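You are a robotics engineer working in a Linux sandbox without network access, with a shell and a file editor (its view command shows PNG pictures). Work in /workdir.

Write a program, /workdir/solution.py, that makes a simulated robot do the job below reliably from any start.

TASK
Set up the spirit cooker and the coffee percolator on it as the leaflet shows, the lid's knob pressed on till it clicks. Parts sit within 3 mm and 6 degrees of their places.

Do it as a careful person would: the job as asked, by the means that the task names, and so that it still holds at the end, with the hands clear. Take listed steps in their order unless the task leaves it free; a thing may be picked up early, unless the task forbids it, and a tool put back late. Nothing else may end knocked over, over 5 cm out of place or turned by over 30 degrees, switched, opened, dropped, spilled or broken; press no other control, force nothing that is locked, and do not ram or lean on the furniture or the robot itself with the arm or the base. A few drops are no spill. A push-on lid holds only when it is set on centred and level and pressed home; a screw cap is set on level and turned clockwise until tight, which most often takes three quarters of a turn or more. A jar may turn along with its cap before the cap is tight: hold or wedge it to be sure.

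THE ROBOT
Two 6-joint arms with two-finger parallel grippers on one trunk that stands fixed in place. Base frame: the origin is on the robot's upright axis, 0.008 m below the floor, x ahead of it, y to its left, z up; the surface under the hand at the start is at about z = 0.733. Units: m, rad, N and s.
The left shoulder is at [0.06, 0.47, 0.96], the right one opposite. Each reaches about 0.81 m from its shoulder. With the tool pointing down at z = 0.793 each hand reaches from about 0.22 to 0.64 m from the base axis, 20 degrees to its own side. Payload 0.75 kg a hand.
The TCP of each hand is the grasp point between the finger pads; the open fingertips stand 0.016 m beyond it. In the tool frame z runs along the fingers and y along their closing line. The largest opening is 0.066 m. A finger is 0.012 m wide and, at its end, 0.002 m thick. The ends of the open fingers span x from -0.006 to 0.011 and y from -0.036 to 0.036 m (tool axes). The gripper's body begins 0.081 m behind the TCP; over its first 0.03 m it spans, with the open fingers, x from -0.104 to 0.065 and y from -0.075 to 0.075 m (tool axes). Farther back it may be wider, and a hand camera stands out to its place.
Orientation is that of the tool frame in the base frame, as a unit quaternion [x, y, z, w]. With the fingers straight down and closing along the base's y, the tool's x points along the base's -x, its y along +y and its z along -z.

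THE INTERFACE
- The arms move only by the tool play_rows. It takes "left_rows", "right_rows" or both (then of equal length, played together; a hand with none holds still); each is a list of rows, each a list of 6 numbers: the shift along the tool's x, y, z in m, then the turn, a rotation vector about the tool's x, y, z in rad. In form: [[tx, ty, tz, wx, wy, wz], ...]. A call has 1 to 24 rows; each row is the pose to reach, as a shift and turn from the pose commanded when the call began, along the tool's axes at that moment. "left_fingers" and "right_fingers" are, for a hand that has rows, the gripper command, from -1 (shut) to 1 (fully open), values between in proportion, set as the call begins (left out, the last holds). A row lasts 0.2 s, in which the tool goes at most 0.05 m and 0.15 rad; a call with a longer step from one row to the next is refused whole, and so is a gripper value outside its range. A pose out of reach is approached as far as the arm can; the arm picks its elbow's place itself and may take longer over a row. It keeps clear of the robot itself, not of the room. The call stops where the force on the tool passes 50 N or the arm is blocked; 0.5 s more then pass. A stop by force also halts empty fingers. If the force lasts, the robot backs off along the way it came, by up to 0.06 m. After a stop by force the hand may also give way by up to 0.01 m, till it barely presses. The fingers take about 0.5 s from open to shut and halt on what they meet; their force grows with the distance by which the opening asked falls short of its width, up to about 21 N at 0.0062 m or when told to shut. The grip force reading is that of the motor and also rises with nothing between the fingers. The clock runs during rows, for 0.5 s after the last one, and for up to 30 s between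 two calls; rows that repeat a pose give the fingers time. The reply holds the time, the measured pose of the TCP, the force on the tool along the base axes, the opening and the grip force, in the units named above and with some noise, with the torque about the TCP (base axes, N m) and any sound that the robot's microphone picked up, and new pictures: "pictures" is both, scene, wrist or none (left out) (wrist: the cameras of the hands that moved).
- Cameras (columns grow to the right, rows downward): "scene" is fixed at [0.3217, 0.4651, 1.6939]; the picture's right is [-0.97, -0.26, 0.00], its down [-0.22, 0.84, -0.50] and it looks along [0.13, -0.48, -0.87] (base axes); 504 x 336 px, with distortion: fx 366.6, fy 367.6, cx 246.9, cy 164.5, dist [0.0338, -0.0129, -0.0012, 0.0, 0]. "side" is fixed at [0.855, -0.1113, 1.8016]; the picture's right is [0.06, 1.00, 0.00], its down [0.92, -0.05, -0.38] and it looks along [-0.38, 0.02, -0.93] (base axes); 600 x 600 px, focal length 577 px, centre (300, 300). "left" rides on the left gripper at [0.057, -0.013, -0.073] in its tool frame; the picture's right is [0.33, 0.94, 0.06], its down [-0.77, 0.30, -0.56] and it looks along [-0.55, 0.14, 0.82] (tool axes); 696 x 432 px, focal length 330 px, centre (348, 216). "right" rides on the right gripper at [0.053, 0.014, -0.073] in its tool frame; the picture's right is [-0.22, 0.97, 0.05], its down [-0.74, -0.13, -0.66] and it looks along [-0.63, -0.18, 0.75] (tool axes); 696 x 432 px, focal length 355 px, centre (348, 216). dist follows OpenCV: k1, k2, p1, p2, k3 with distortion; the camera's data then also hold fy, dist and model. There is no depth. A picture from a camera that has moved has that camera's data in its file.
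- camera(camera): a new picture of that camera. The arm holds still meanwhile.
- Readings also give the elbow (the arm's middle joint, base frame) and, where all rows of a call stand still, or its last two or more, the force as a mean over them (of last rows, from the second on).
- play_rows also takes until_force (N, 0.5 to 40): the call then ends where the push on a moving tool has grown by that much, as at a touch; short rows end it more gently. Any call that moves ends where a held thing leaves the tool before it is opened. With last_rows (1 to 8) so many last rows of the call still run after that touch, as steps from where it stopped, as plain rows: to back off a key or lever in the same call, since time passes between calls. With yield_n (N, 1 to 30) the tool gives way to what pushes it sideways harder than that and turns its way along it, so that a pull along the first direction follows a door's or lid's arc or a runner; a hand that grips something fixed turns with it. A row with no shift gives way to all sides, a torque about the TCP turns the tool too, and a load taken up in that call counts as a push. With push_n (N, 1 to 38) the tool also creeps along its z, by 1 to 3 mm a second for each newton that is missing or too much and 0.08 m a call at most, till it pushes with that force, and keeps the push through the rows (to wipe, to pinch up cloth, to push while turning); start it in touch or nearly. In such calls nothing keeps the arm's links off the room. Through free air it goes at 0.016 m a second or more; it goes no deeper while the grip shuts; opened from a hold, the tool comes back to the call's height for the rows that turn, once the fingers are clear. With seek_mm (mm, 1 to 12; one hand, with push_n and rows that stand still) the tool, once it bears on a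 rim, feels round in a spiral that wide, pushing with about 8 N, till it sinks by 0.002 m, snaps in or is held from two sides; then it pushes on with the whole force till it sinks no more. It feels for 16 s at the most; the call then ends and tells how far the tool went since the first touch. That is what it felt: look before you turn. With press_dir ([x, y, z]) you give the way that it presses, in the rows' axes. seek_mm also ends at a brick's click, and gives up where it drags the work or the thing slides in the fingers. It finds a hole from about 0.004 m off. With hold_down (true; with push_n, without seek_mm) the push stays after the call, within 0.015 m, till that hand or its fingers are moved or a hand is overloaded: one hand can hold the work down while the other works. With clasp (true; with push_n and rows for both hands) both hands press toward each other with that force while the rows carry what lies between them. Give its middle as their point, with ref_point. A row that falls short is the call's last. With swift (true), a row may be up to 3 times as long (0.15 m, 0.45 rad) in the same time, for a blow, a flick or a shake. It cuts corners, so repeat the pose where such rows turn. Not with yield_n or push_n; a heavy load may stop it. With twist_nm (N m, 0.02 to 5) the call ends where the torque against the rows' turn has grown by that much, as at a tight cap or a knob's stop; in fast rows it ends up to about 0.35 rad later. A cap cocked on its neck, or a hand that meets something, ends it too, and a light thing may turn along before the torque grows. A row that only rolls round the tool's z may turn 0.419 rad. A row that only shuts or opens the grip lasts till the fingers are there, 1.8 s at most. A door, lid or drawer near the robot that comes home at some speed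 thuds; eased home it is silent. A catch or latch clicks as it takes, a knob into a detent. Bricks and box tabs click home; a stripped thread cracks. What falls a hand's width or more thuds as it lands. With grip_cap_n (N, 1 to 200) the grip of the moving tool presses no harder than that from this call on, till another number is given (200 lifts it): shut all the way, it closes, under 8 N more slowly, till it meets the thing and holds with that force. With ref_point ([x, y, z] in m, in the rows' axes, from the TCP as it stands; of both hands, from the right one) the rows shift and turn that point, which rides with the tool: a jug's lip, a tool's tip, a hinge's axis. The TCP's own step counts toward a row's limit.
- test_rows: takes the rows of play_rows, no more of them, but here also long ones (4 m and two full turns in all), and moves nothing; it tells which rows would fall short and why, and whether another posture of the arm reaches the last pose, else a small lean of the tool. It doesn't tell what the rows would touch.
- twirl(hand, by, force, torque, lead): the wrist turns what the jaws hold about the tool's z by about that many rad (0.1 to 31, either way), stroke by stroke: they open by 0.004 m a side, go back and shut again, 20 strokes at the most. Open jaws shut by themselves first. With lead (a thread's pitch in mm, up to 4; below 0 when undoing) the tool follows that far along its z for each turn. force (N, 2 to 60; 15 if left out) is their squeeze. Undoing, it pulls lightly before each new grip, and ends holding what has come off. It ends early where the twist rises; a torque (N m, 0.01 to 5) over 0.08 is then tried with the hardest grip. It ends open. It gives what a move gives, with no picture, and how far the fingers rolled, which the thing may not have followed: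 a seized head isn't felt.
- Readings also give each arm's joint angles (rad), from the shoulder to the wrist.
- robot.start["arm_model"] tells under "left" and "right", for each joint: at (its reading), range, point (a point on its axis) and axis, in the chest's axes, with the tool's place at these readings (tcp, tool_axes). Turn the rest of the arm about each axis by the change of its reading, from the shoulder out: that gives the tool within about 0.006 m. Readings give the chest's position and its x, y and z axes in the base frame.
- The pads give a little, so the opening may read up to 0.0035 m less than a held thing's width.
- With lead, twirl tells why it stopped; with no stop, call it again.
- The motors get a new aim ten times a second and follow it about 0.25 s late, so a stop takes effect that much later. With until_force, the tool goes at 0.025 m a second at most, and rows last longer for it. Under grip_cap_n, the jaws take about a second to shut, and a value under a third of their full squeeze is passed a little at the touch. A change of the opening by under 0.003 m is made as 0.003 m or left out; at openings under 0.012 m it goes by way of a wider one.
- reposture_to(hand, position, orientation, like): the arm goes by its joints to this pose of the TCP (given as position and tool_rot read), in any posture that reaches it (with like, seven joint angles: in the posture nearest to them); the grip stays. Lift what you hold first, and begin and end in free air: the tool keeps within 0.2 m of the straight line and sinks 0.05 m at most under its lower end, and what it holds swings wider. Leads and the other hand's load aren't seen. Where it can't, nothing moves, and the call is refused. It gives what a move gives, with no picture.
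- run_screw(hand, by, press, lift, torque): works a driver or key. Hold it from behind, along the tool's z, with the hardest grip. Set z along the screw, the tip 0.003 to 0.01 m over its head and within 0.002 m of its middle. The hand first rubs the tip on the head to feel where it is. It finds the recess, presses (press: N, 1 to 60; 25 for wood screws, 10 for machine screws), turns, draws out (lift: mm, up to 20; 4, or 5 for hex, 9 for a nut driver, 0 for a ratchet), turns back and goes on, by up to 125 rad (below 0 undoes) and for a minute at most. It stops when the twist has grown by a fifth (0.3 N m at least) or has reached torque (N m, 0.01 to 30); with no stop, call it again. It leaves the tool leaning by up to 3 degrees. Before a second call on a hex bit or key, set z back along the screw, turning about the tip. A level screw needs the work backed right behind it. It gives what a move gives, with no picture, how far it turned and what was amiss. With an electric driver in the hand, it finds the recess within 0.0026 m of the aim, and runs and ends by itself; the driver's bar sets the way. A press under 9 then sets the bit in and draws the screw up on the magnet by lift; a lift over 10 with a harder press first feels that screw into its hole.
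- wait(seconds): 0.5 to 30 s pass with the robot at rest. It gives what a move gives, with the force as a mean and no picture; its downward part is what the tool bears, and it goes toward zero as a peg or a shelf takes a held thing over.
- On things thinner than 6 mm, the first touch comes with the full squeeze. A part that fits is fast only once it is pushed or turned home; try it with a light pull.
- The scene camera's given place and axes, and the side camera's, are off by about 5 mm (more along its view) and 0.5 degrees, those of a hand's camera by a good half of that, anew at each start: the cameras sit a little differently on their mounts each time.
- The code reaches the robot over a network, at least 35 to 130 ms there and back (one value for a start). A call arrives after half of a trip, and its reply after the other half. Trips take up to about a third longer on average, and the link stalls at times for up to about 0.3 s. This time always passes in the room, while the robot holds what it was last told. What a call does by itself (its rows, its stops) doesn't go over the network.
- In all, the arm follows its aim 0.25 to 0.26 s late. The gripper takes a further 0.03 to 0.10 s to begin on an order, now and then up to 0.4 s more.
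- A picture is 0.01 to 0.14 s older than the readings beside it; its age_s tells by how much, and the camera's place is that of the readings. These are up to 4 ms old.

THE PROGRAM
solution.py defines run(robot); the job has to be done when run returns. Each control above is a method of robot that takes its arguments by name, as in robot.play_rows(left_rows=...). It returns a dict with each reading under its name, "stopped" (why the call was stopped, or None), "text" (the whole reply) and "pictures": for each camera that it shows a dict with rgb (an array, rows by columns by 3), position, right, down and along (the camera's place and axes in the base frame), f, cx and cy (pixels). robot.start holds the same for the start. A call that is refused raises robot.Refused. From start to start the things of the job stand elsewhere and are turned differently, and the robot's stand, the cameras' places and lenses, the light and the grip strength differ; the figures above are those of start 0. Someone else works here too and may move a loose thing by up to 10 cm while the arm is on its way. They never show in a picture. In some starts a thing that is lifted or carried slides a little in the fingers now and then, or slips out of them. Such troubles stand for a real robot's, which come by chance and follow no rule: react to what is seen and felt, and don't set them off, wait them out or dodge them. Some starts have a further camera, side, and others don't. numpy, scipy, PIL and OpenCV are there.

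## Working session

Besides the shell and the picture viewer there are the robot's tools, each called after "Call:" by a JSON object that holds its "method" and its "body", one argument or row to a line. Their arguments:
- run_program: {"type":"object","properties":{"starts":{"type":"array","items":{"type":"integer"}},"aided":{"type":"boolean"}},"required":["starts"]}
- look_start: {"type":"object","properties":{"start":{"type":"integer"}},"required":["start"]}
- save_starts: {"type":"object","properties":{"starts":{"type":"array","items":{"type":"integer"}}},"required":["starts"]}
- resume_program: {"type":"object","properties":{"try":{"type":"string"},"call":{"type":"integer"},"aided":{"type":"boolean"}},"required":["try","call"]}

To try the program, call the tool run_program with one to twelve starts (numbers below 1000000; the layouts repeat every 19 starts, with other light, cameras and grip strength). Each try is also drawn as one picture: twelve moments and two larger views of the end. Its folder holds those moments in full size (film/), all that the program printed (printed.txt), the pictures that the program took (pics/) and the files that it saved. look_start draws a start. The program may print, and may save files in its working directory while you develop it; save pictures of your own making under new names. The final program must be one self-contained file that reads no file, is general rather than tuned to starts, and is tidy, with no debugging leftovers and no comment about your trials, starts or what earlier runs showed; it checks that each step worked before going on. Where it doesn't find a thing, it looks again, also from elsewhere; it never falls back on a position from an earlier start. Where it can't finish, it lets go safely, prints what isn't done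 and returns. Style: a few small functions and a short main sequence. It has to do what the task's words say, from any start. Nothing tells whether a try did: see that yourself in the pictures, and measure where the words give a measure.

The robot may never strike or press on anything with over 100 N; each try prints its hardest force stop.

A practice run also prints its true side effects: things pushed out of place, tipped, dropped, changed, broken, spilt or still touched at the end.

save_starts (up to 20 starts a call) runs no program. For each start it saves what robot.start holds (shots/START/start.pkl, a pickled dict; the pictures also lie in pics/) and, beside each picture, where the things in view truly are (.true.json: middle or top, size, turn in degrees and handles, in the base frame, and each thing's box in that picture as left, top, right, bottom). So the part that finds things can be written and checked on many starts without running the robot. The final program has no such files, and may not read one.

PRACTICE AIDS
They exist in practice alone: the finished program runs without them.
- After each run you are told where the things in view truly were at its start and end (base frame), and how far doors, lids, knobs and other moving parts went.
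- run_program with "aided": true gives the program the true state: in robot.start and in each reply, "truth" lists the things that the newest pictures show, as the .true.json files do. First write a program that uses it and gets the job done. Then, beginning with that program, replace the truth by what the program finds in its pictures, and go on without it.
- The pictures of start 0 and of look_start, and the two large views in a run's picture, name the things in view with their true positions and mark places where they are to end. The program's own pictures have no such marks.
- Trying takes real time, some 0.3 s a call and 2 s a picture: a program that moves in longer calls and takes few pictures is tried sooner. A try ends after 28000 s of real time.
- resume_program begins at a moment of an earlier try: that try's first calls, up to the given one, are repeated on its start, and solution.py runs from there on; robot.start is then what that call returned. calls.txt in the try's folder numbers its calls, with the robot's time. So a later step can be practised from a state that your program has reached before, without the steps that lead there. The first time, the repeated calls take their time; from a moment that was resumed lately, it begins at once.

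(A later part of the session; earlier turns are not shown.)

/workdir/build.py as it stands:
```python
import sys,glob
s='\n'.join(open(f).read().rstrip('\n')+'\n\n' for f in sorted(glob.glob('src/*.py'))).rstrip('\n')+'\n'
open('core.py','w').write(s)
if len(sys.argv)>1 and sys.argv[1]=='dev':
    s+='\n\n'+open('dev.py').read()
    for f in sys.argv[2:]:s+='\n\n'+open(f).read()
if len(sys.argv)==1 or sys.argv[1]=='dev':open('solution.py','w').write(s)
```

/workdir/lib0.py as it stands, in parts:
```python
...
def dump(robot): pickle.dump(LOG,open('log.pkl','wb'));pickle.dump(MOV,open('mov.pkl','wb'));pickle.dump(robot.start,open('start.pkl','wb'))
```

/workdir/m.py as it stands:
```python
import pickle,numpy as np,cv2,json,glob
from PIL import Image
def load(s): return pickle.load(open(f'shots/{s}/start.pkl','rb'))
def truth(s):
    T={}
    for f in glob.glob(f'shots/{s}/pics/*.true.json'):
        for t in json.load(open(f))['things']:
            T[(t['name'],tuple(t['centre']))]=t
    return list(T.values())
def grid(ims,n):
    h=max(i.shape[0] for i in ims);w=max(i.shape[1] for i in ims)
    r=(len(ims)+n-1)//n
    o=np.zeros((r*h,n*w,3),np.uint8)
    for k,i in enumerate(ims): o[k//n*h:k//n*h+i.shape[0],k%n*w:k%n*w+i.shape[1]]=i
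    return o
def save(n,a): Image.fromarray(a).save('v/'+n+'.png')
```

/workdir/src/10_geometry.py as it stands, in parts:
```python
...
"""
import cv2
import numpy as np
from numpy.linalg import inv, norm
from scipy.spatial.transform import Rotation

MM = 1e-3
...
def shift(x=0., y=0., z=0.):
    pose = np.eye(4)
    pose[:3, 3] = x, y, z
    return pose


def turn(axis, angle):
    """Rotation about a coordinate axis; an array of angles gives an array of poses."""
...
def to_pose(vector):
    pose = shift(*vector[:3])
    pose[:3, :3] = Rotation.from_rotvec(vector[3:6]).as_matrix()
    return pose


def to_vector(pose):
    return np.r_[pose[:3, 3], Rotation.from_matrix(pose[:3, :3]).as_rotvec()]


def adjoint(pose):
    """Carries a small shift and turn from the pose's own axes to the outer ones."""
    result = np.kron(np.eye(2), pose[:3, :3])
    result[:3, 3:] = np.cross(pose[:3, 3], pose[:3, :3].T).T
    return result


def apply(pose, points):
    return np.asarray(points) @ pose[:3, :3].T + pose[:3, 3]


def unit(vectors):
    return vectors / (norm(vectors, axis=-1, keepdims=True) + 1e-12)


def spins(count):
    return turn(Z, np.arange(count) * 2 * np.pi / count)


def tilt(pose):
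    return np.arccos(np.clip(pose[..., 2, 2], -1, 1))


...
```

View /workdir/v/a.png

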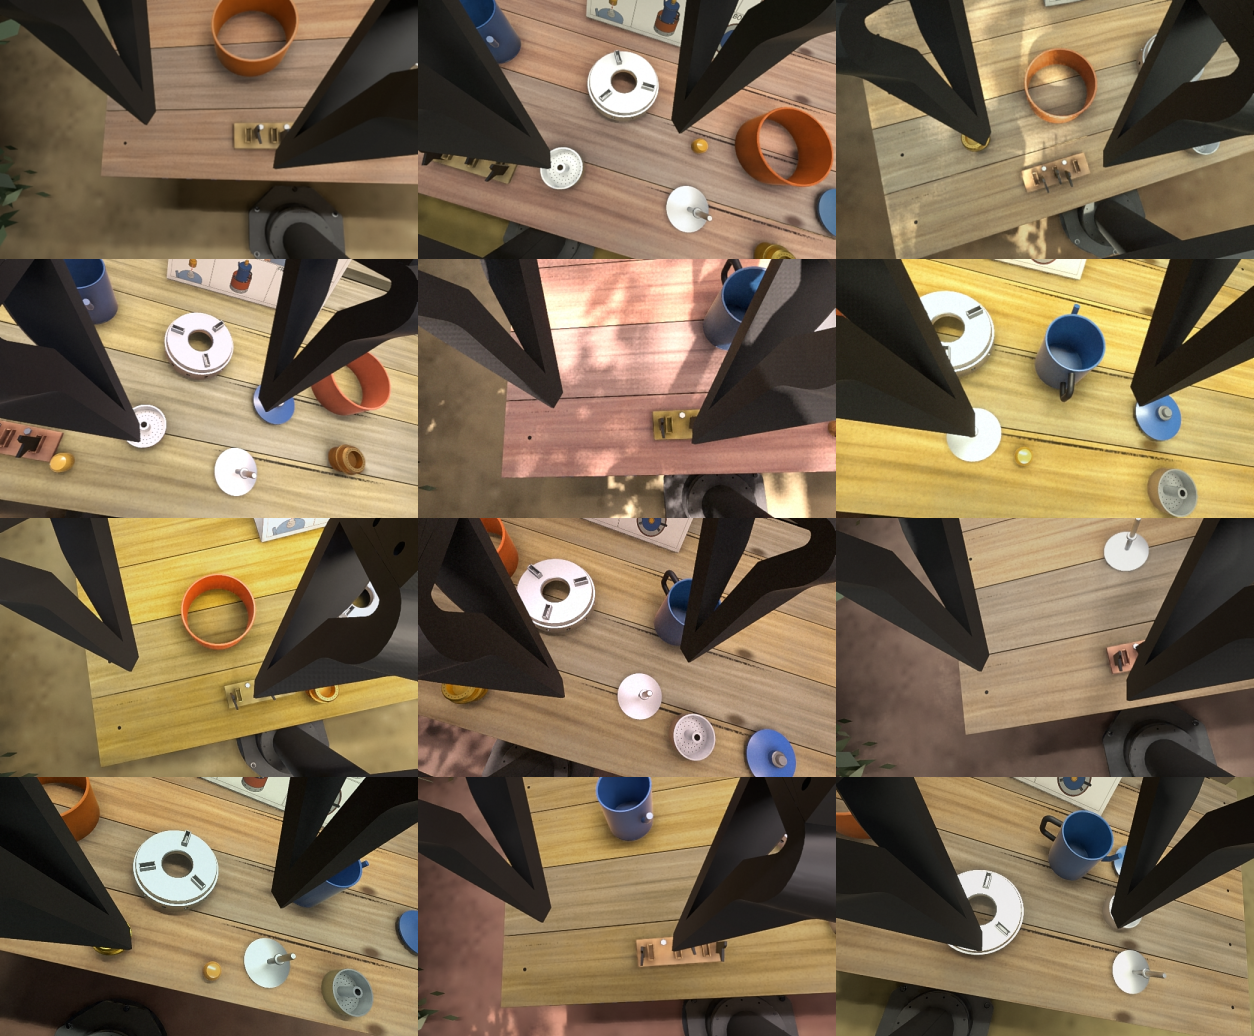

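```bash
cd /workdir && python - <<'E'
s=open('src/10_geometry.py').read()
s=s.replace("import cv2\n","from dataclasses import dataclass\n\nimport cv2\n").replace("from scipy.spatial.transform","from scipy.spatial import ConvexHull\nfrom scipy.spatial.transform")
open('src/10_geometry.py','w').write(s)
E
cat > src/20_solids.py <<'E'
# ---------------------------------------------------------------- solids (given in mm)

def trace(line):
    """Points about a millimetre apart along a polyline, and the steps between them."""
    line = np.array(line, float)
    points = np.vstack([np.linspace(a, b, int(norm(b - a)) + 1, endpoint=False)
                        for a, b in zip(line, line[1:])] + [line[-1:]]) * MM
    return np.c_[(points[1:] + points[:-1]) / 2, np.diff(points, axis=0)]


def circle(radius, z, count=160):
    angle = np.linspace(0, 2 * np.pi, count + 1)
    return np.c_[radius * np.cos(angle), radius * np.sin(angle), np.full(count + 1, z)]


class Lathe:
    """A turned body: its profile is (radius, z, whether that ring shows as an edge)."""

    def __init__(self, *profile, pose=shift()):
        self.pose, self.profile = pose, np.array(profile)[:, :2] * MM
        self.wall = trace(self.profile / MM)
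        rings = [circle(r, z, int(24 + 3 * r)) * MM for r, z, sharp in profile if sharp]
        self.rings = np.vstack([np.c_[ring[1:], np.diff(ring, axis=0)] for ring in rings] + [np.zeros((0, 6))])

    def edges(self, eye):
        """Rings and silhouette as rows of point and step."""
        eye = apply(inv(self.pose), eye)
        r, z, dr, dz = np.tile(self.wall, (2, 1)).T
        cosine = (r + (eye[2] - z) * dr / np.maximum(dz, 1e-9)) / np.hypot(*eye[:2])
        angle = np.arctan2(eye[1], eye[0]) + np.arccos(cosine.clip(-1, 1)) * np.repeat([1, -1], len(self.wall))
        c, s = np.cos(angle), np.sin(angle)
        edges = np.r_[self.rings, np.c_[r * c, r * s, z, dr * c, dr * s, dz][(abs(cosine) < 1) & (dz > 0)]]
        return np.c_[apply(self.pose, edges[:, :3]), edges[:, 3:] @ self.pose[:3, :3].T]

    def hides(self, eye, points):
        eye, points = apply(inv(self.pose), eye), apply(inv(self.pose), points)
        ray, (r, z), (dr, dz) = points - eye, self.profile[:-1].T, np.diff(self.profile, axis=0).T + 1e-6
        r0, r1 = r + dr / dz * (eye[2] - z), dr / dz * ray[:, 2:]
        a = (ray[:, :2] ** 2).sum(1)[:, None] - r1 ** 2
        b = (ray[:, :2] @ eye[:2])[:, None] - r0 * r1
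        square = b * b - a * (eye[:2] @ eye[:2] - r0 ** 2)
        along = (np.multiply.outer([-1, 1], np.sqrt(abs(square))) - b) / a
        height = (eye[2] + along * ray[:, 2:] - z) / dz
        return ((square > 0) & (abs(along - .5) < .5) & (abs(height - .5) < .5)).any((0, 2))


class Block:
    """A convex body and the lines on it that show as edges."""

    def __init__(self, corners, lines=()):
        self.planes = ConvexHull(np.array(corners) * MM).equations
        self.lines = np.vstack([trace(line) for line in lines] + [np.zeros((0, 6))])

    def edges(self, eye):
        return self.lines

    def hides(self, eye, points):
        rate = (points - eye) @ self.planes[:, :3].T + 1e-12
        along = -(self.planes @ np.r_[eye, 1]) / rate
        return np.where(rate < 0, along, 0).max(1) < np.where(rate > 0, along, 1).min(1)


def tube(radius, *way):
    """Cylinders along a way in the x-z plane."""
    return [Lathe((radius, 0, 0), (radius, np.hypot(x1 - x0, z1 - z0), 0),
                  pose=shift(x0 * MM, 0, z0 * MM) @ turn(Y, np.arctan2(x1 - x0, z1 - z0)))
            for (x0, z0), (x1, z1) in zip(way, way[1:])]


def socket(pose):
    def rectangle(x0, x1, y, z):
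        return apply(pose, [(x0, -y, z), (x1, -y, z), (x1, y, z), (x0, y, z), (x0, -y, z)])
    foot, top = rectangle(36.4, 62.1, 5.2, 38.8), rectangle(36.4, 62.1, 5.2, 50)
    return Block(np.r_[foot, top], [foot, top, rectangle(37.9, 60.7, 3.6, 50), *zip(foot[1:], top[1:])])


def plate(half, outline, pieces):
    """A flat part in the x-z plane; pieces are the corner numbers of its convex parts."""
    front, back = (np.insert(np.array(outline + outline[:1], float), 1, y, axis=1) for y in (-half, half))
    lines = [front, back, *zip(front[1:], back[1:])]
    return [Block(np.r_[front[piece], back[piece]], () if i else lines) for i, piece in enumerate(pieces)]
E
cat > src/30_kinds.py <<'E'
# ---------------------------------------------------------------- the parts (mm, at nominal size)

@dataclass(eq=False)
class Kind:
    name: str
    colour: str
    solids: list
    bulk: list              # upright rings that the hand must miss: x, inner radius, outer radius, top
    grip: tuple             # where the fingertips go: x, y, z; they close along y
    width: float            # thickness there
    opening: float          # of the fingers before and after
    seat: tuple = None      # the part that bears it, and its place on that one: x, z
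    depth: float = 0        # how far it sinks from first touch to its seat
    symmetry: int = 0       # number of like turns about its axis; 0 if it is round


BASE = Kind('base', 'steel', [
    Lathe((72.5, 0, 1), (72.5, 29.1, 1), (69.4, 29.2, 1), (69.4, 37.1, 0), (66.8, 38.8, 1), (27, 38.8, 1),
          (25.7, 37.2, 1)), *map(socket, spins(3))],
    [(0, 25, 73, 50)], (0, 49, 24), 45, 66, symmetry=3)
BURNER = Kind('burner', 'brass', [
    Lathe((0, 0, 0), (24.2, 0, 1), (24.2, 26.8, 0), (29, 26.8, 0), (29, 27.1, 1), (24.9, 27.1, 1),
          (24.9, 39.2, 1), (22.1, 42, 1), (16.3, 42, 1), (16.3, 27.7, 1), (0, 27.7, 0))],
    [(0, 0, 29, 42)], (0, 0, 29.5), 50, 66, (BASE, 0, 13), 26)
REST = Kind('pot rest', 'black', plate(
    1.9, [(-3.6, 0), (15.5, 0), (15.5, 50), (8.7, 50), (4.8, 42.5), (4.8, 36.4), (-15.5, 36.4), (-15.5, 31),
          (-3.6, 21.2)], [[0, 1, 5, 8], [1, 2, 3, 4, 5], [5, 6, 7, 8]]),
    [(-13, 0, 3, 37), (-7, 0, 3, 37), (0, 0, 3, 37), (7, 0, 3, 50), (13, 0, 3, 50)],
    (7, 0, 26), 4, 15, (BASE, 43.3, 38.8), 11.2, symmetry=1)
SHIELD = Kind('wind shield', 'orange', [Lathe((73, 0, 1), (73, 66, 1), (70, 66, 1), (70, 0, 1))],
              [(0, 70, 73, 66)], (0, 71.5, 46), 3, 24, (BASE, 0, 29.2), 10)
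POT = Kind('pot', 'blue', [
    Lathe((0, 0, 0), (45.4, 0, 1), (45.9, 3, 0), (45.9, 97, 1), (43.7, 97, 1), (43.7, 3, 0), (0, 3, 0)),
    *tube(5.3, (46, 85), (70, 85), (76.7, 78), (76.7, 49), (70, 42.5), (46, 38.5)),
    *tube(6, (-46, 57), (-72, 85))],
    [(0, 43.7, 46, 97), (54, 0, 8, 91), (65, 0, 8, 91), (76, 0, 8, 91), (-56, 0, 9, 80), (-69, 0, 9, 91)],
    (0, 44.8, 77), 3, 24, (BASE, 0, 75.2), 14, symmetry=1)
STEM = Kind('stem', 'steel', [
    Lathe((0, 0, 0), (41.5, 0, 0), (41.5, 4, 1), (4.6, 14, 0), (4.6, 48, 0), (7.6, 48, 0), (7.6, 49, 1),
          (4.6, 49, 0), (4.6, 85.7, 0), (3.4, 88, 1), (0, 88, 0))],
    [(0, 0, 42, 14), (0, 0, 5, 88)], (0, 0, 70), 9, 28, (POT, 0, 3), 94)
BASKET = Kind('basket', 'steel', [
    Lathe((0, 0, 0), (36.7, 0, 1), (36.7, 29, 1), (34.1, 29, 1), (34.1, 3, 1), (8.7, 3, 0), (8.7, 38.5, 1),
          (5.1, 38.5, 1), (5.1, 0, 0))],
    [(0, 0, 37, 29), (0, 0, 9, 39)], (0, 0, 23), 17, 32, (STEM, 0, 49), 45)
LID = Kind('lid', 'blue', [
    Lathe((42, 0, 0), (42, 8, 0), (47.4, 8, 0), (47.4, 10.5, 1), (12.1, 15.3, 1), (12.1, 29.1, 1),
          (8.6, 29.1, 1), (8.6, 34.2, 0), (7.2, 35.7, 1), (0, 35.7, 0))],
    [(0, 0, 48, 16), (0, 0, 12, 36)], (0, 0, 18), 24, 44, (POT, 0, 89), 8)
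KNOB = Kind('knob', 'brass', [
    Lathe((0, 0, 0), (14, 0, 1), (14.5, 8.9, 0), (14.5, 14.6, 0), (10.7, 23, 1), (0, 23, 0))],
    [(0, 0, 15, 23)], (0, 0, 5), 29, 48, (LID, 0, 29.1), 7)

LEAFLET = [BASE, BURNER, REST, REST, REST, SHIELD, POT, STEM, BASKET, LID, KNOB]
RACK = 8 * MM
E
cat > src/40_belief.py <<'E'
# ---------------------------------------------------------------- what is known, and how well

class Belief:
    """Kalman filter over the parts' common scale and the poses of all frames."""

    def __init__(self):
        self.frames, self.scale, self.cov = [], 1., np.array([[.03 ** 2]])

    def between(self, frame, other):
        """Pose of frame in other, and how that pose and the scale depend on the errors."""
        rate = adjoint(inv(frame.pose)) @ (frame.rate() - other.rate())
        return inv(other.pose) @ frame.pose, np.r_[rate, np.eye(1, len(self.cov))]

    def update(self, rate, error, noise):
        gain = self.cov @ rate.T @ inv(rate @ self.cov @ rate.T + noise)
        step, keep = gain @ error, np.eye(len(gain)) - gain @ rate
        self.cov = keep @ self.cov @ keep.T + gain @ noise @ gain.T
        self.scale += step[0]
        for frame in self.frames:
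            frame.local = frame.local @ to_pose(step[frame.index])


class Frame:
    """A frame whose pose in its parent is uncertain; its joint, if it has one, is known."""

    def __init__(self, belief, parent, local, sigma):
        self.belief, self.parent, self.local, self.joint = belief, parent, local, shift()
        self.index = slice(len(belief.cov), len(belief.cov) + 6)
        belief.cov = np.pad(belief.cov, (0, 6))
        belief.frames.append(self)
        self.loosen(np.diag(sigma) ** 2)

    @property
    def pose(self):
        return (self.parent.pose @ self.local if self.parent else self.local) @ self.joint

    def rate(self):
        rate = self.parent.rate() if self.parent else np.zeros((6, len(self.belief.cov)))
        rate[:, self.index] = adjoint(self.pose @ inv(self.joint))
        return rate

    def loosen(self, spread):
        self.belief.cov[self.index, self.index] += spread

    def forget(self, sigma, keep=0.):
        """Lets what is known of this frame's own error fade."""
        self.belief.cov[self.index] *= keep
        self.belief.cov[:, self.index] *= keep
        self.loosen(np.diag(sigma) ** 2 * (1 - keep ** 2))

    def attach(self, parent):
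        """From now on the frame moves with another parent."""
        self.local, rate = self.belief.between(self, parent)
        change = np.eye(len(self.belief.cov))
        change[self.index] = rate[:6]
        self.parent, self.belief.cov = parent, change @ self.belief.cov @ change.T

    def expect(self, local, sigma):
        """Takes in that the frame has about this pose in its parent."""
        rate = np.eye(len(self.belief.cov))[self.index]
        self.belief.update(rate, to_vector(inv(self.local) @ local), np.diag(sigma) ** 2)


class Part(Frame):
    def __init__(self, belief, table, kind):
        super().__init__(belief, table, shift(), np.zeros(6))
        self.kind, self.solids = kind, kind.solids
        self.radius = max(abs(x) + outer for x, _, outer, _ in kind.bulk[:1]) * MM
        self.height = max(top for *_, top in kind.bulk) * MM
        self.found = self.seated = False
E
cat > src/50_picture.py <<'E'
# ---------------------------------------------------------------- pictures

@dataclass
class Fit:
    score: float = 0.           # share of the model's edges that the picture shows
    length: float = 0.          # of these edges, in pixels
    error: np.ndarray = None    # shift, turn and change of scale that bring the model onto them
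    info: np.ndarray = None     # inverse covariance of the error


class Picture:
    """A picture with its edge points, indexed by place and direction."""
    BINS = 12

    def __init__(self, data):
        self.rgb, self.focal = data['rgb'].astype(np.float32), data['f']
        self.centre, self.size = np.array([data['cx'], data['cy']]) - .5, np.array(self.rgb.shape[1::-1])
        self.random = np.random.default_rng(0)
        smooth = cv2.GaussianBlur(np.sqrt(self.rgb + 10), (0, 0), .8)
        gx, gy = cv2.Scharr(smooth, -1, 1, 0) / 32, cv2.Scharr(smooth, -1, 0, 1) / 32
        xx, xy, yy = (gx * gx).sum(2), (gx * gy).sum(2), (gy * gy).sum(2)
        strength, angle = np.sqrt((xx + yy + np.hypot(xx - yy, 2 * xy)) / 2), np.arctan2(2 * xy, xx - yy) / 2
        grid, normal = np.dstack(np.indices(angle.shape, np.float32)[::-1]), np.dstack([np.cos(angle), np.sin(angle)])
        before, after = (cv2.remap(strength, grid + side * normal, None, cv2.INTER_LINEAR) for side in (-1, 1))
        ridge = (strength > before) & (strength >= after) & (strength > .15)
        offset = (after - before)[ridge] / (2 * (2 * strength - before - after)[ridge])
        self.points = np.r_[[[1e4, 1e4]], grid[ridge] + offset[:, None] * normal[ridge]]
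        self.weights = np.r_[0, np.minimum(1, strength[ridge] / .6)]
        self.nearest = np.zeros((2, self.BINS) + angle.shape, np.int32)
        for strong, direction in np.ndindex(2, self.BINS):
            chosen = ridge & (strength > .35 * strong) & (np.cos(2 * angle - direction * 2 * np.pi / self.BINS) > .7)
            labels = cv2.distanceTransformWithLabels(np.uint8(~chosen), cv2.DIST_L2, 5, labelType=cv2.DIST_LABEL_PIXEL)[1]
            self.nearest[strong, direction] = np.r_[0, np.flatnonzero(chosen[ridge]) + 1][labels]

    def project(self, points):
        return points[..., :2] / np.maximum(points[..., 2:], 1e-3) * self.focal + self.centre

    def inside(self, pixels):
        return ((pixels > 3) & (pixels < self.size - 4)).all(-1)

    def coloured(self, colour):
        red, green, blue = np.moveaxis(cv2.blur(self.rgb, (2, 2)) + 4, 2, 0)
        return {'steel': (blue > .68 * red) & (blue < 1.25 * red) & (green > 50),
                'brass': (blue < .55 * red) & (green > .45 * red),
                'orange': (green < .62 * red) & (blue < .5 * red),
                'blue': blue > 1.2 * red,
                'black': (red < .6 * cv2.medianBlur(np.uint8(red.clip(0, 255)), 99)) & (blue > .5 * red)}[colour]

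    def match(self, pixels, normals, reach):
        """For model points: distance to the nearest edge of their direction, and how well it fits."""
        column, row = np.moveaxis((pixels + .5).astype(int).clip(0, self.size - 1), -1, 0)
        direction = np.round(np.arctan2(normals[:, 1], normals[:, 0]) * self.BINS / np.pi).astype(int) % self.BINS
        index = self.nearest[int(reach > 2), direction, row, column]
        gap = self.points[index] - pixels
        across = gap[..., 0] * normals[:, 0] + gap[..., 1] * normals[:, 1]
        along = gap[..., 0] * normals[:, 1] - gap[..., 1] * normals[:, 0]
        return across, self.weights[index] * np.exp(-(across ** 2 + along ** 2 / 4) / (2 * reach ** 2))

    def sample(self, pose, edges):
        """Evenly spread pixels on the edges, their normals, how they move with the pose, and the length."""
        start = self.project(apply(pose, edges[:, :3]))
        step = self.project(apply(pose, edges[:, :3] + edges[:, 3:])) - start
        length = np.cumsum(norm(step, axis=1))
        chosen = np.searchsorted(length, np.linspace(0, length[-1], int(np.clip(length[-1] / 3, 20, 160))))
        points, seen = edges[chosen, :3], apply(pose, edges[chosen, :3])
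        rate = (pose[:2, :3] - (seen[:, :2] / seen[:, 2:])[..., None] * pose[2, :3]) * self.focal / seen[:, 2:, None]
        rate = np.dstack([rate, np.cross(points[:, None], rate), rate @ points[..., None]])
        return start[chosen], unit(step[chosen])[:, ::-1] * [1, -1], rate, length[-1]

    def fit(self, outline, pose, spread, rounds=2):
        """Fits outline(pose), a model's visible edges, starting from many guesses within the spread."""
        result, prior = Fit(error=np.zeros(7)), inv(spread)
        for again in range(rounds):
            moved = pose @ to_pose(result.error)
            edges = outline(moved) * (1 + result.error[6])
            if len(edges) < 25:
                return Fit()
            pixels, normals, rate, length = self.sample(moved, edges)
            slope = (normals[:, None] @ rate)[:, 0]

            def rated(steps, reach):
                across, weight = self.match(pixels + np.tensordot(steps, rate, (1, 2)), normals, reach)
                total = steps + result.error
                return across, weight, weight.mean(1) - .002 * (total @ prior * total).sum(1)

            doubt = np.sqrt((slope @ spread * slope).sum(1).mean())
            narrow = min(1, 1.5 / doubt) if again else 1
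            steps = self.random.normal(size=(int(np.clip(10 * (doubt * narrow) ** 2, 30, 900)), 7))
            steps = np.r_[np.zeros((1, 7)), steps @ np.linalg.cholesky(spread).T * narrow]
            wide = np.clip(doubt * narrow / 5, 1.5, 6)
            steps = steps[np.argsort(-rated(steps, wide)[2])[:12]]
            for reach in np.geomspace(wide, .8, 7):
                across, weight, _ = rated(steps, reach)
                weighted = slope.T * (weight / (2 * reach ** 2))[:, None]
                pull = weighted @ across[..., None] - ((steps + result.error) @ prior)[..., None]
                steps = steps + np.linalg.solve(weighted @ slope + prior, pull)[..., 0]
            scores = rated(steps, 1.)[2]
            best = scores.argmax()
            result = Fit(scores[best], length, result.error + steps[best], weighted[best] @ slope)
        return result
E
```

```text
(no output)
```

```bash
cd /workdir && cat > src/60_arm.py <<'E'
# ---------------------------------------------------------------- the arms

AXES = Z, Y, Y, Z, Y, Z
LINKS = [shift(), shift(), shift(.05955, 0, .3), shift(z=.3), shift(), shift(z=.1997)]
LINK_DOUBT = np.array([(4, 4, 4, 5, 5, 15), (0, 0, 0, 2, 15, 0), (1, 1, 1, 3, 15, 3), (1, 1, 1, 3, 3, 35),
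                       (0, 0, 0, 3, 35, 0), (.5, .5, 1, 3, 3, 35)]) * MM
WOBBLE = np.array([.6, .6, .6, 4, 4, 4]) * MM
LIMITS = np.array([(-2.5, -1.5, .3, -2.9, .15, -3.), (2.5, 1.2, 2.9, 2.9, 2.18, 3.)])
PLAY = np.array([2.5, 15, 7, 5, 5, 5]) * MM      # half the turn of a joint's aim that friction swallows
TIP = np.array([4, 0, 15.5]) * MM                # middle of the fingers' ends
FINGER = [(10.5, -1, 17.5), (-2, -1, 17.5), (11, 3.5, 17.5), (-2, 3.5, 17.5), (21, 4, -42), (-23, 4, -42),
          (24, 29, -42), (-23, 29, -42), (30, 28, -48), (30, 8, -48), (30, 28, -80), (-23, 4, -80)]
FINGER_EDGES = np.vstack([trace([(8.35, 0, 15.2), (-.1, 0, 15.1), (-20.47, 5.6, -42)]),
                          trace([(9.37, 1.95, 16.06), (21.42, 26.4, -42)])])
FINGERS = {side: [Block(np.multiply(FINGER, (1, side, 1)))] for side in (-1, 1)}
PALM = [Block([(x, y, z) for x, half in ((-104, 25), (-30, 75), (65, 75)) for y in (-half, half) for z in (-81, -150)])]


class Trouble(Exception):
    """A step did not go as planned."""


class Arm:
    def __init__(self, robot, belief, side):
        self.robot, self.side, self.load = robot, side, None
        self.sign = 1 if side == 'left' else -1
        self.shoulder = np.array([.06, .47 * self.sign, .96])
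        self.links = [Frame(belief, None, shift(*self.shoulder), LINK_DOUBT[0])]
        for link, sigma in zip(LINKS[1:], LINK_DOUBT[1:]):
            self.links.append(Frame(belief, self.links[-1], link, sigma))
        self.tool = Frame(belief, self.links[-1], shift(), WOBBLE)
        self.angles, self.slack = np.zeros(6), np.zeros(6)
        self.read(robot.start)
        self.mount = inv(self.forward(self.angles)) @ self.camera_pose(robot.start['pictures'][side])
        self.camera = Frame(belief, self.tool, self.mount, np.array([2, 2, 4, 5, 5, 5]) * MM)

    @staticmethod
    def camera_pose(data):
        axes = Rotation.from_matrix(np.c_[data['right'], data['down'], data['along']])
        return to_pose(np.r_[data['position'], axes.as_rotvec()])

    def forward(self, angles, joints=6):
        """Pose that the robot itself reckons from the joint angles."""
        pose = shift(*self.shoulder)
        for i in range(joints):
            pose = pose @ LINKS[i] @ turn(AXES[i], angles[..., i])
        return pose

    def inverse(self, pose):
        """Joint angles for poses, elbow up; the arm stretches toward a pose that it cannot reach."""
        wrist = (pose @ inv(LINKS[5]))[..., :3, 3] - self.shoulder
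        upper, crank, fore = norm(LINKS[2][:3, 3]), np.arctan2(*LINKS[2][[0, 2], 3]), LINKS[3][2, 3]
        bend = np.arccos(np.clip(((wrist ** 2).sum(-1) - upper ** 2 - fore ** 2) / (2 * upper * fore), -1, 1))
        x, y, z = np.moveaxis(wrist, -1, 0)
        waist, elbow = np.arctan2(y, x), bend + crank
        lift = np.arctan2(np.hypot(x, y), z) - np.arctan2(fore * np.sin(bend), upper + fore * np.cos(bend)) - crank
        m = turn(Y, -lift - elbow) @ turn(Z, -waist) @ pose
        return np.stack([waist, lift, elbow, np.arctan2(m[..., 1, 2], m[..., 0, 2]), tilt(m),
                         np.arctan2(m[..., 2, 1], -m[..., 2, 0])], -1)

    def solve(self, pose):
        """Joint angles that truly bring the tool to the pose, by the calibration found so far."""
        angles = self.inverse(pose)
        for _ in range(5):
            reached = shift()
            for link, axis, angle in zip(self.links, AXES, angles):
                reached = reached @ link.local @ turn(axis, angle)
            angles = self.inverse(self.forward(angles) @ inv(reached @ self.tool.local) @ pose)
        return angles

    def set_angles(self, angles):
        keep = np.exp(-norm(angles - self.angles) / 1.5)
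        self.tool.forget(WOBBLE, keep)
        self.tool.local, self.angles = to_pose(keep * to_vector(self.tool.local)), angles
        for link, axis, angle in zip(self.links, AXES, angles):
            link.joint = turn(axis, angle)

    def read(self, reply):
        rotation = Rotation.from_quat(reply[f'{self.side}_tool_rot']).as_rotvec()
        self.set_angles(self.inverse(to_pose(np.r_[reply[f'{self.side}_position'], rotation])))
        self.width, self.force = reply[f'{self.side}_width'], np.array(reply[f'{self.side}_force'])

    def picture(self):
        data = self.robot.camera(camera=self.side)['pictures'][self.side]
        self.set_angles(self.inverse(self.camera_pose(data) @ inv(self.mount)))
        return Picture(data)

    def bodies(self):
        """Poses and solids of the hand."""
        pose = self.tool.pose
        return [(pose, PALM)] + [(pose @ shift(y=side * self.width / 2), FINGERS[side]) for side in FINGERS]
E
cat > src/70_scene.py <<'E'
# ---------------------------------------------------------------- seeing

GOOD = .42      # least score of a fit that is believed


class Scene:
    def __init__(self, robot):
        self.belief = Belief()
        self.table = Frame(self.belief, None, shift(z=.728), [0, 0, .012, 0, 0, 0])
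        self.arms = [Arm(robot, self.belief, side) for side in ('left', 'right')]
        self.parts = [Part(self.belief, self.table, kind) for kind in LEAFLET]

    def look(self, arm):
        """Takes a picture, corrects the belief by it and returns the parts that it shows."""
        return Sight(self, arm).study()


class Sight:
    """One picture of the scene."""

    def __init__(self, scene, arm):
        self.scene, self.belief, self.arm, self.picture = scene, scene.belief, arm, arm.picture()

    def study(self):
        if self.arm.width > .06:
            self.check_fingers()
        parts = sorted(self.scene.parts, key=lambda part: -part.radius)
        seen = [part for part in parts if part.found and self.track(part)]
        missing = dict.fromkeys(part.kind for part in parts if not part.found)
        finds = sorted((find for kind in missing for find in self.search(kind)), key=lambda find: -find[0])
        return seen + [part for find in finds if (part := self.adopt(*find))]

    def outline(self, kind, but=None):
        """Function that gives a kind's edges at a pose, less those that something hides."""
        back, grow = inv(self.arm.camera.pose), np.diag([self.belief.scale] * 3 + [1])
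        hands = [(inv(back @ pose), solids) for arm in self.scene.arms for pose, solids in arm.bodies()]
        others = [(back @ part.pose @ grow, part) for part in self.scene.parts if part.found and but and part is not but]

        def visible(pose):
            pose = pose @ grow
            edges = np.vstack([solid.edges(inv(pose)[:3, 3]) for solid in kind.solids])
            points = apply(pose, edges[:, :3])
            rays = unit(points)
            points -= .7 * MM * rays
            shown = np.flatnonzero(self.picture.inside(self.picture.project(points)))
            near = [(inv(where), part.solids) for where, part in others
                    if norm(np.cross(rays[::5], where[:3, 3]), axis=1).min() < np.hypot(part.radius, part.height)]
            for into, solids in hands + near + [(inv(pose), kind.solids)]:
                for solid in solids:
                    shown = shown[~solid.hides(into[:3, 3], apply(into, points[shown]))]
            return edges[shown] * self.belief.scale
        return visible

    def check_fingers(self):
        """The open fingers show where the camera sits on the hand."""
        edges = FINGER_EDGES + [0, self.arm.width / 2, 0, 0, 0, 0]
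        edges = np.r_[edges, edges * [1, -1, 1, 1, -1, 1]]
        pose, rate = self.belief.between(self.arm.tool, self.arm.camera)
        edges, rate[6] = edges[self.picture.inside(self.picture.project(apply(pose, edges[:, :3])))], 0
        noise = np.diag(np.array([.2, .2, .3, 3, 3, 3, 1]) * MM) ** 2
        fit = self.picture.fit(lambda _: edges, pose, rate @ self.belief.cov @ rate.T + noise, 3)
        if fit.score > .5:
            self.belief.update(rate, fit.measured, fit.noise + noise)

    def track(self, part):
        """Measures a part where it is expected. One that should show there and does not is lost."""
        pose, rate = self.belief.between(part, self.arm.camera)
        noise = np.diag(np.r_[1, 1, 2, [1 / part.radius] * 4] * .15 * MM) ** 2
        spread = rate @ self.belief.cov @ rate.T + noise
        slack = np.diag(np.array([2, 2, .3, 5, 5, 30, 0]) * MM) ** 2
        fit = self.picture.fit(self.outline(part.kind, part), pose, spread + slack, 3)
        shown = fit.length * pose[2, 3] / self.picture.focal / (2 * np.pi * part.radius)
        mistakable = part.kind is REST and spread[1, 1] > (6 * MM) ** 2
        if shown < .5 or fit.score < GOOD or mistakable:
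            part.found = shown < .8
            return False
        if fit.measured @ inv(spread + fit.noise) @ fit.measured > 22:
            part.loosen(slack[:6, :6])
        self.belief.update(rate, fit.measured, fit.noise + noise)
        part.score = fit.score
        return True

    def search(self, kind):
        """Scores and poses of what looks like this kind, anywhere on the table."""
        picture, outline = self.picture, self.outline(kind)
        table = inv(self.arm.camera.pose) @ self.scene.table.pose
        mask = picture.coloured(kind.colour)
        spread = np.diag(np.array([18, 18, 4, 15, 15, 200, 5]) * MM) ** 2
        rough = []
        for x, y in np.mgrid[.15:.86:.05, -.8:.61:.05].reshape(2, -1).T:
            pose = table @ shift(x, y, RACK * (kind is REST))
            middle = apply(pose, [0, 0, kind.height / 2])
            pixel, zoom = picture.project(middle), picture.focal / middle[2]
            if picture.inside(pixel) and norm(middle) < .6:
                (x0, y0), (x1, y1) = (np.int32(pixel + side * zoom * (.025 + kind.radius / 2)).clip(0) for side in (-1, 1))
                if mask[y0:y1, x0:x1].sum() > (.5 * zoom * kind.radius) ** 2:
                    for spin in spins(12 if kind is REST else 1):
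                        fit = picture.fit(outline, pose @ spin, spread, 1)
                        rough.append((fit.score * min(1, fit.length / zoom / (5 * kind.radius)), pose @ spin @ to_pose(fit.error)))
        spread[:2, :2] /= 100
        finds = []
        for score, pose in sorted(rough, key=lambda find: -find[0])[:12]:
            if score > .7 * GOOD and (kind is REST or all(norm((pose - other)[:3, 3]) > .01 for *_, other in finds)):
                fit, spin = max(((picture.fit(outline, pose @ spin, spread), spin) for spin in kind.headings),
                                key=lambda find: find[0].score)
                pose = pose @ spin @ to_pose(fit.error)
                if fit.length * pose[2, 3] / picture.focal > 4 * kind.radius:
                    inside = np.zeros(mask.shape, np.uint8)
                    cv2.fillConvexPoly(inside, cv2.convexHull(np.int32(picture.project(apply(pose, outline(pose)[:, :3])))), 1)
                    finds.append((fit.score, mask[inside > 0].mean(), kind, pose))
        return finds
E
python - <<'E'
import re
def sub(f,a,b):
    s=open(f).read();assert a in s,(f,a);open(f,'w').write(s.replace(a,b))
sub('src/50_picture.py',"""    score: float = 0.           # share of the model's edges that the picture shows
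    length: float = 0.          # of these edges, in pixels
    error: np.ndarray = None    # shift, turn and change of scale that bring the model onto them
    info: np.ndarray = None     # inverse covariance of the error
""","""    error: np.ndarray               # shift, turn and change of scale that bring the model onto the picture
    score: float = 0.               # share of the model's edges that the picture shows
    length: float = 0.              # of the model's edges, in pixels
    measured: np.ndarray = None     # the error by the picture alone
    noise: np.ndarray = None        # and its covariance
""")
sub('src/50_picture.py',"Fit(error=np.zeros(7))","Fit(np.zeros(7))")
sub('src/50_picture.py',"return Fit()","return Fit(result.error)")
sub('src/50_picture.py',"""            result = Fit(scores[best], length, result.error + steps[best], weighted[best] @ slope)
""","""            error, noise = result.error + steps[best], inv(weighted[best] @ slope + np.eye(7))
            result = Fit(error, scores[best], length, error + noise @ prior @ error, noise)
""")
sub('src/40_belief.py',"""        self.kind, self.solids = kind, kind.solids
        self.radius = max(abs(x) + outer for x, _, outer, _ in kind.bulk[:1]) * MM
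        self.height = max(top for *_, top in kind.bulk) * MM
        self.found = self.seated = False
""","""        self.kind, self.score, self.found, self.seated = kind, 0., False, False
""")
sub('src/30_kinds.py',"""0 if it is round
""","""0 if it is round

    def __post_init__(self):
        self.radius = (abs(self.bulk[0][0]) + self.bulk[0][2]) * MM
        self.height = max(top for *_, top in self.bulk) * MM
        self.headings = spins(18)[:18 // self.symmetry if self.symmetry and self.radius > .02 else 1]
""")
s=open('src/70_scene.py').read();s=re.sub(r'part\.(radius|height|solids)',r'part.kind.\1',s);open('src/70_scene.py','w').write(s)
E
cat > ed.py <<'E'
def sub(f,a,b):
    import glob
    f=glob.glob(f'src/{f}*')[0] if not f.endswith('.py') else f
    s=open(f).read();assert s.count(a)==1,(f,a,s.count(a));open(f,'w').write(s.replace(a,b))
E
cat > t7.py <<'E'
import sys,time
from m import *
from core import *
np.set_printoptions(suppress=True,linewidth=200)
class Rb:
    def camera(s,camera):return s.o
def drawpts(im,u,c,z=1):
    for p in (u+.5)*z-.5:
        x,y=np.round(p).astype(int)
        if 0<=x<im.shape[1] and 0<=y<im.shape[0]:im[y,x]=c
OUT=[];ims=[]
for s in eval(sys.argv[1]):
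    r=Rb();r.start=pickle.load(open(f'runs/007_start{s}/start.pkl','rb'));L=pickle.load(open(f'runs/007_start{s}/log.pkl','rb'))
    T=truth(s)
    for k,l in enumerate(L):
        sc=Scene(r);arm=sc.arms[l['cam']=='right'];r.o=l['o'];t0=time.time();v=Sight(sc,arm);t1=time.time();v.check_fingers();tt=[t1-t0]
        im=v.picture.rgb.astype(np.uint8)
        for pose,sol in arm.bodies()[1:]:
            g=np.mgrid[0:696:6,0:432:6].reshape(2,-1).T;P=np.c_[(g-v.picture.centre)/v.picture.focal,np.ones(len(g))]*.3;A=inv(pose)@arm.camera.pose
            drawpts(im,g[sol[0].hides(A[:3,3],apply(A,P))],(0,255,255))
        for kind in dict.fromkeys(LEAFLET):
            t0=time.time();F=v.search(kind);tt.append(time.time()-t0)
            for sco,col,_,pose in F:
                w=(arm.camera.pose@pose)[:3,3];t=min(T,key=lambda t:norm(w[:2]-t['centre'][:2]));d=norm(w[:2]-t['centre'][:2])
                u=v.picture.project(apply(pose,v.outline(kind)(pose)[:,:3]))
                c=u.mean(0).astype(int);h=int(max(24,np.ptp(u,axis=0).max()*.7));cr=cv2.resize(cv2.getRectSubPix(v.picture.rgb.astype(np.uint8),(2*h,2*h),tuple(map(float,c))),(96,96),interpolation=cv2.INTER_CUBIC);drawpts(cr,(u[::3]-c+h-.5),(0,255,0),48/h)
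                OUT.append((kind.name,s,k,sco,col,t['name'].split()[-1] if d<.045 else '-',d,cr))
                if sco>GOOD:drawpts(im,u,(0,255,0))
        print(s,k,np.round(tt,1),(to_vector(inv(arm.mount)@arm.camera.local)*1e3).round(1));ims.append(im[::-1,::-1])
pickle.dump(OUT,open(f'v/out{sys.argv[2]}.pkl','wb'));save('a',grid(ims[:4],2))
E
python build.py core; export OMP_NUM_THREADS=1; python t7.py "[5]" 0
```

```text
5 0 [0.2 0.  0.8 0.7 0.1 0.  0.  0.  0.  0.4] [ 0.1  1.3  0.5 -2.4  1.5 -0.9]
5 1 [0.2 0.8 1.  1.5 0.2 0.2 0.3 0.5 0.  0.4] [ 0.1  1.2  0.5 -3.4  1.5 -1.1]
5 2 [0.2 0.3 0.7 0.7 0.  0.3 0.2 0.3 0.1 0.3] [ 1.5  1.1  0.  -1.   0.7  0.8]
5 3 [0.2 0.6 0.8 1.5 0.  0.8 0.4 0.5 0.2 0.4] [ 1.5  1.   0.1 -1.4  0.4  0.8]
```

View /workdir/v/a.png

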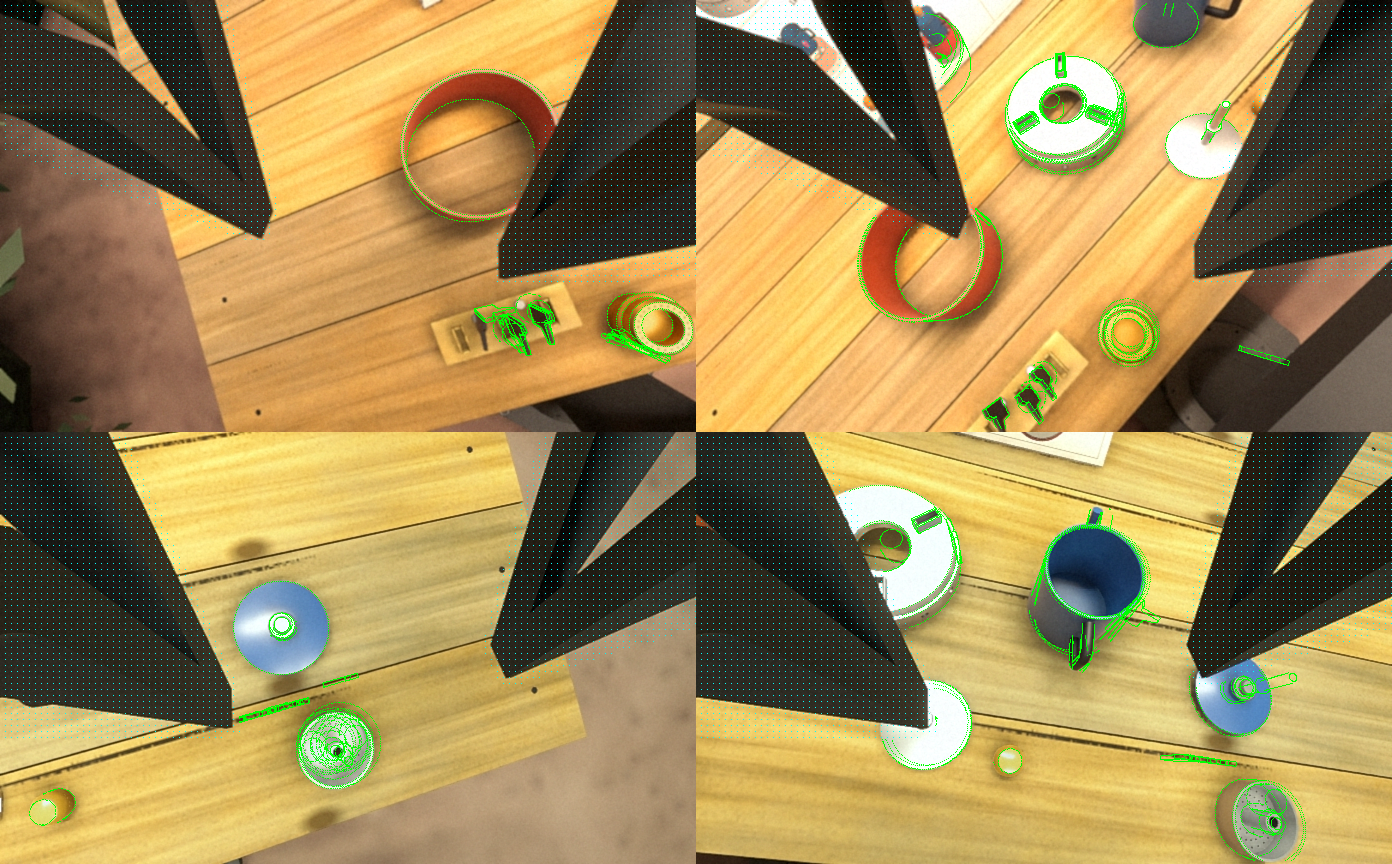

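```bash
cd /workdir && export OMP_NUM_THREADS=1; python t7.py "range(6)" 0 >/dev/null & python t7.py "range(6,12)" 1 > /dev/null; wait; cat > t8.py <<'E'
from m import *
O=pickle.load(open('v/out0.pkl','rb'))+pickle.load(open('v/out1.pkl','rb'))
ims=[]
for n in dict.fromkeys(o[0] for o in O):
    A=sorted([o for o in O if o[0]==n],key=lambda o:-o[3]);key=n.split()[-1]
    T={}
    for o in A:
        if o[5]==key:T.setdefault(o[1:3],o)
    T=list(T.values());F=[o for o in A if o[5]!=key]
    print(n,'found in',len({o[1] for o in T}),'T',' '.join('%d/%d'%(o[3]*100,o[4]*100) for o in T));print('     F',' '.join('%d/%d%s'%(o[3]*100,o[4]*100,o[5][:3]) for o in F[:16]))
    for o in (T*6)[-6:]+([o for o in F if o[5]=='-']+F+T)[:6]:
        c=o[7].copy();cv2.putText(c,'%d/%d'%(o[3]*100,o[4]*100),(0,10),0,.4,(255,255,255));ims.append(c)
save('a',grid(ims,12))
E
python t8.py
```

```text
burner found in 12 T 89/98 88/92 87/100 86/74 86/97 83/95 82/92 81/50 80/99 80/58 78/82 77/73 74/98 72/31 70/28 69/46 63/45 35/60
     F 69/89- 60/91- 58/71- 55/48- 51/0bas 49/0- 48/0bas 48/1bas 45/7- 44/1bas 44/14- 43/0bas 43/4bas 42/84shi 41/31bas 40/78res
pot rest found in 12 T 89/60 87/70 83/54 83/75 81/60 79/57 79/61 79/49 78/26 78/57 78/64 77/65 77/0 76/63 75/63 74/27 73/56 73/61 72/67 72/72 70/18 69/32 64/68 62/50 61/22
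     F 91/0- 90/0- 89/0- 89/42- 89/47- 88/0- 88/0- 88/0- 88/61bur 88/0- 88/27- 88/0- 88/0- 87/43- 87/0- 87/21-
wind shield found in 12 T 93/42 87/46 86/63 86/43 85/46 83/35 82/30 82/80 81/41 80/48 79/38 78/44 78/30 78/61 77/38 75/70 74/77 73/45 72/71 70/64 65/55 49/21
     F 72/37- 65/38- 40/19- 40/52- 34/39- 34/39- 34/9- 32/12- 32/32- 30/12- 30/8- 30/30- 27/18- 26/42- 23/32- 19/19-
stem found in 11 T 97/96 94/99 94/93 93/97 92/96 92/99 92/98 91/87 91/99 91/87 91/97 86/95 85/96 84/98 84/85 71/83 58/89
     F 93/96bas 85/96bas 84/96bas 84/97bas 84/42lid 83/42lid 83/42lid 82/98bas 82/42lid 82/95bas 79/97bas 69/91bas 69/85- 67/90bas 65/97bas 63/90bas
basket found in 12 T 83/97 77/90 76/74 74/85 72/94 72/76 72/87 70/95 70/98 70/99 70/86 68/94 67/58 67/83 65/74 58/92 58/92 58/100 56/84 56/96 55/96 52/32 43/66 39/61
     F 64/43pot 56/29- 53/27pot 52/0- 51/41bur 51/48pot 50/17- 48/31- 47/22- 46/0- 46/65- 46/100- 46/51- 46/48- 45/0shi 45/99ste
knob found in 11 T 93/61 88/93 88/84 87/98 87/98 87/86 86/96 85/89 81/89 81/86 81/84 77/90 77/90 77/68 73/79 68/86 67/83 63/89 60/83 29/47
     F 91/0lid 77/0lid 76/0lid 76/0lid 75/0- 72/60- 65/0lid 64/0lid 64/0lid 61/0- 59/0bas 57/4- 56/0bas 56/98bur 56/0bas 56/0bas
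base found in 12 T 81/82 81/77 80/77 80/81 79/87 79/92 79/89 78/46 78/85 77/84 77/92 76/78 76/79 75/97 74/85 74/81 74/90 74/97 73/79 73/94 71/91 70/78 70/91 70/94 63/96
     F 61/0shi 53/11- 51/38- 48/57- 46/33- 46/58- 45/21- 44/57- 43/30- 42/46- 41/21shi 40/36shi 39/0shi 38/91- 36/61- 35/93-
lid found in 11 T 95/66 94/78 93/72 91/80 90/71 90/80 90/75 89/86 89/80 88/81 88/88 86/78 85/85 81/83 62/56 59/75 51/64
     F 57/68- 54/99pot 44/65pot 40/47pot 39/24pot 38/0- 38/66pot 36/34- 35/80pot 35/100pot 35/0bas 34/23- 34/7pot 34/58pot 33/0bas 33/29-
pot found in 12 T 88/79 86/62 85/68 84/73 83/45 81/43 80/59 80/83 79/64 79/22 78/72 77/61 76/65 76/72 76/84 75/90 73/62 73/78 72/73 68/54 67/79 66/19
     F 66/66- 63/95- 52/6- 51/17- 50/83- 49/11- 49/36- 47/10- 46/8- 46/37lid 45/19- 45/17- 44/28- 43/19- 43/6- 42/44-
```

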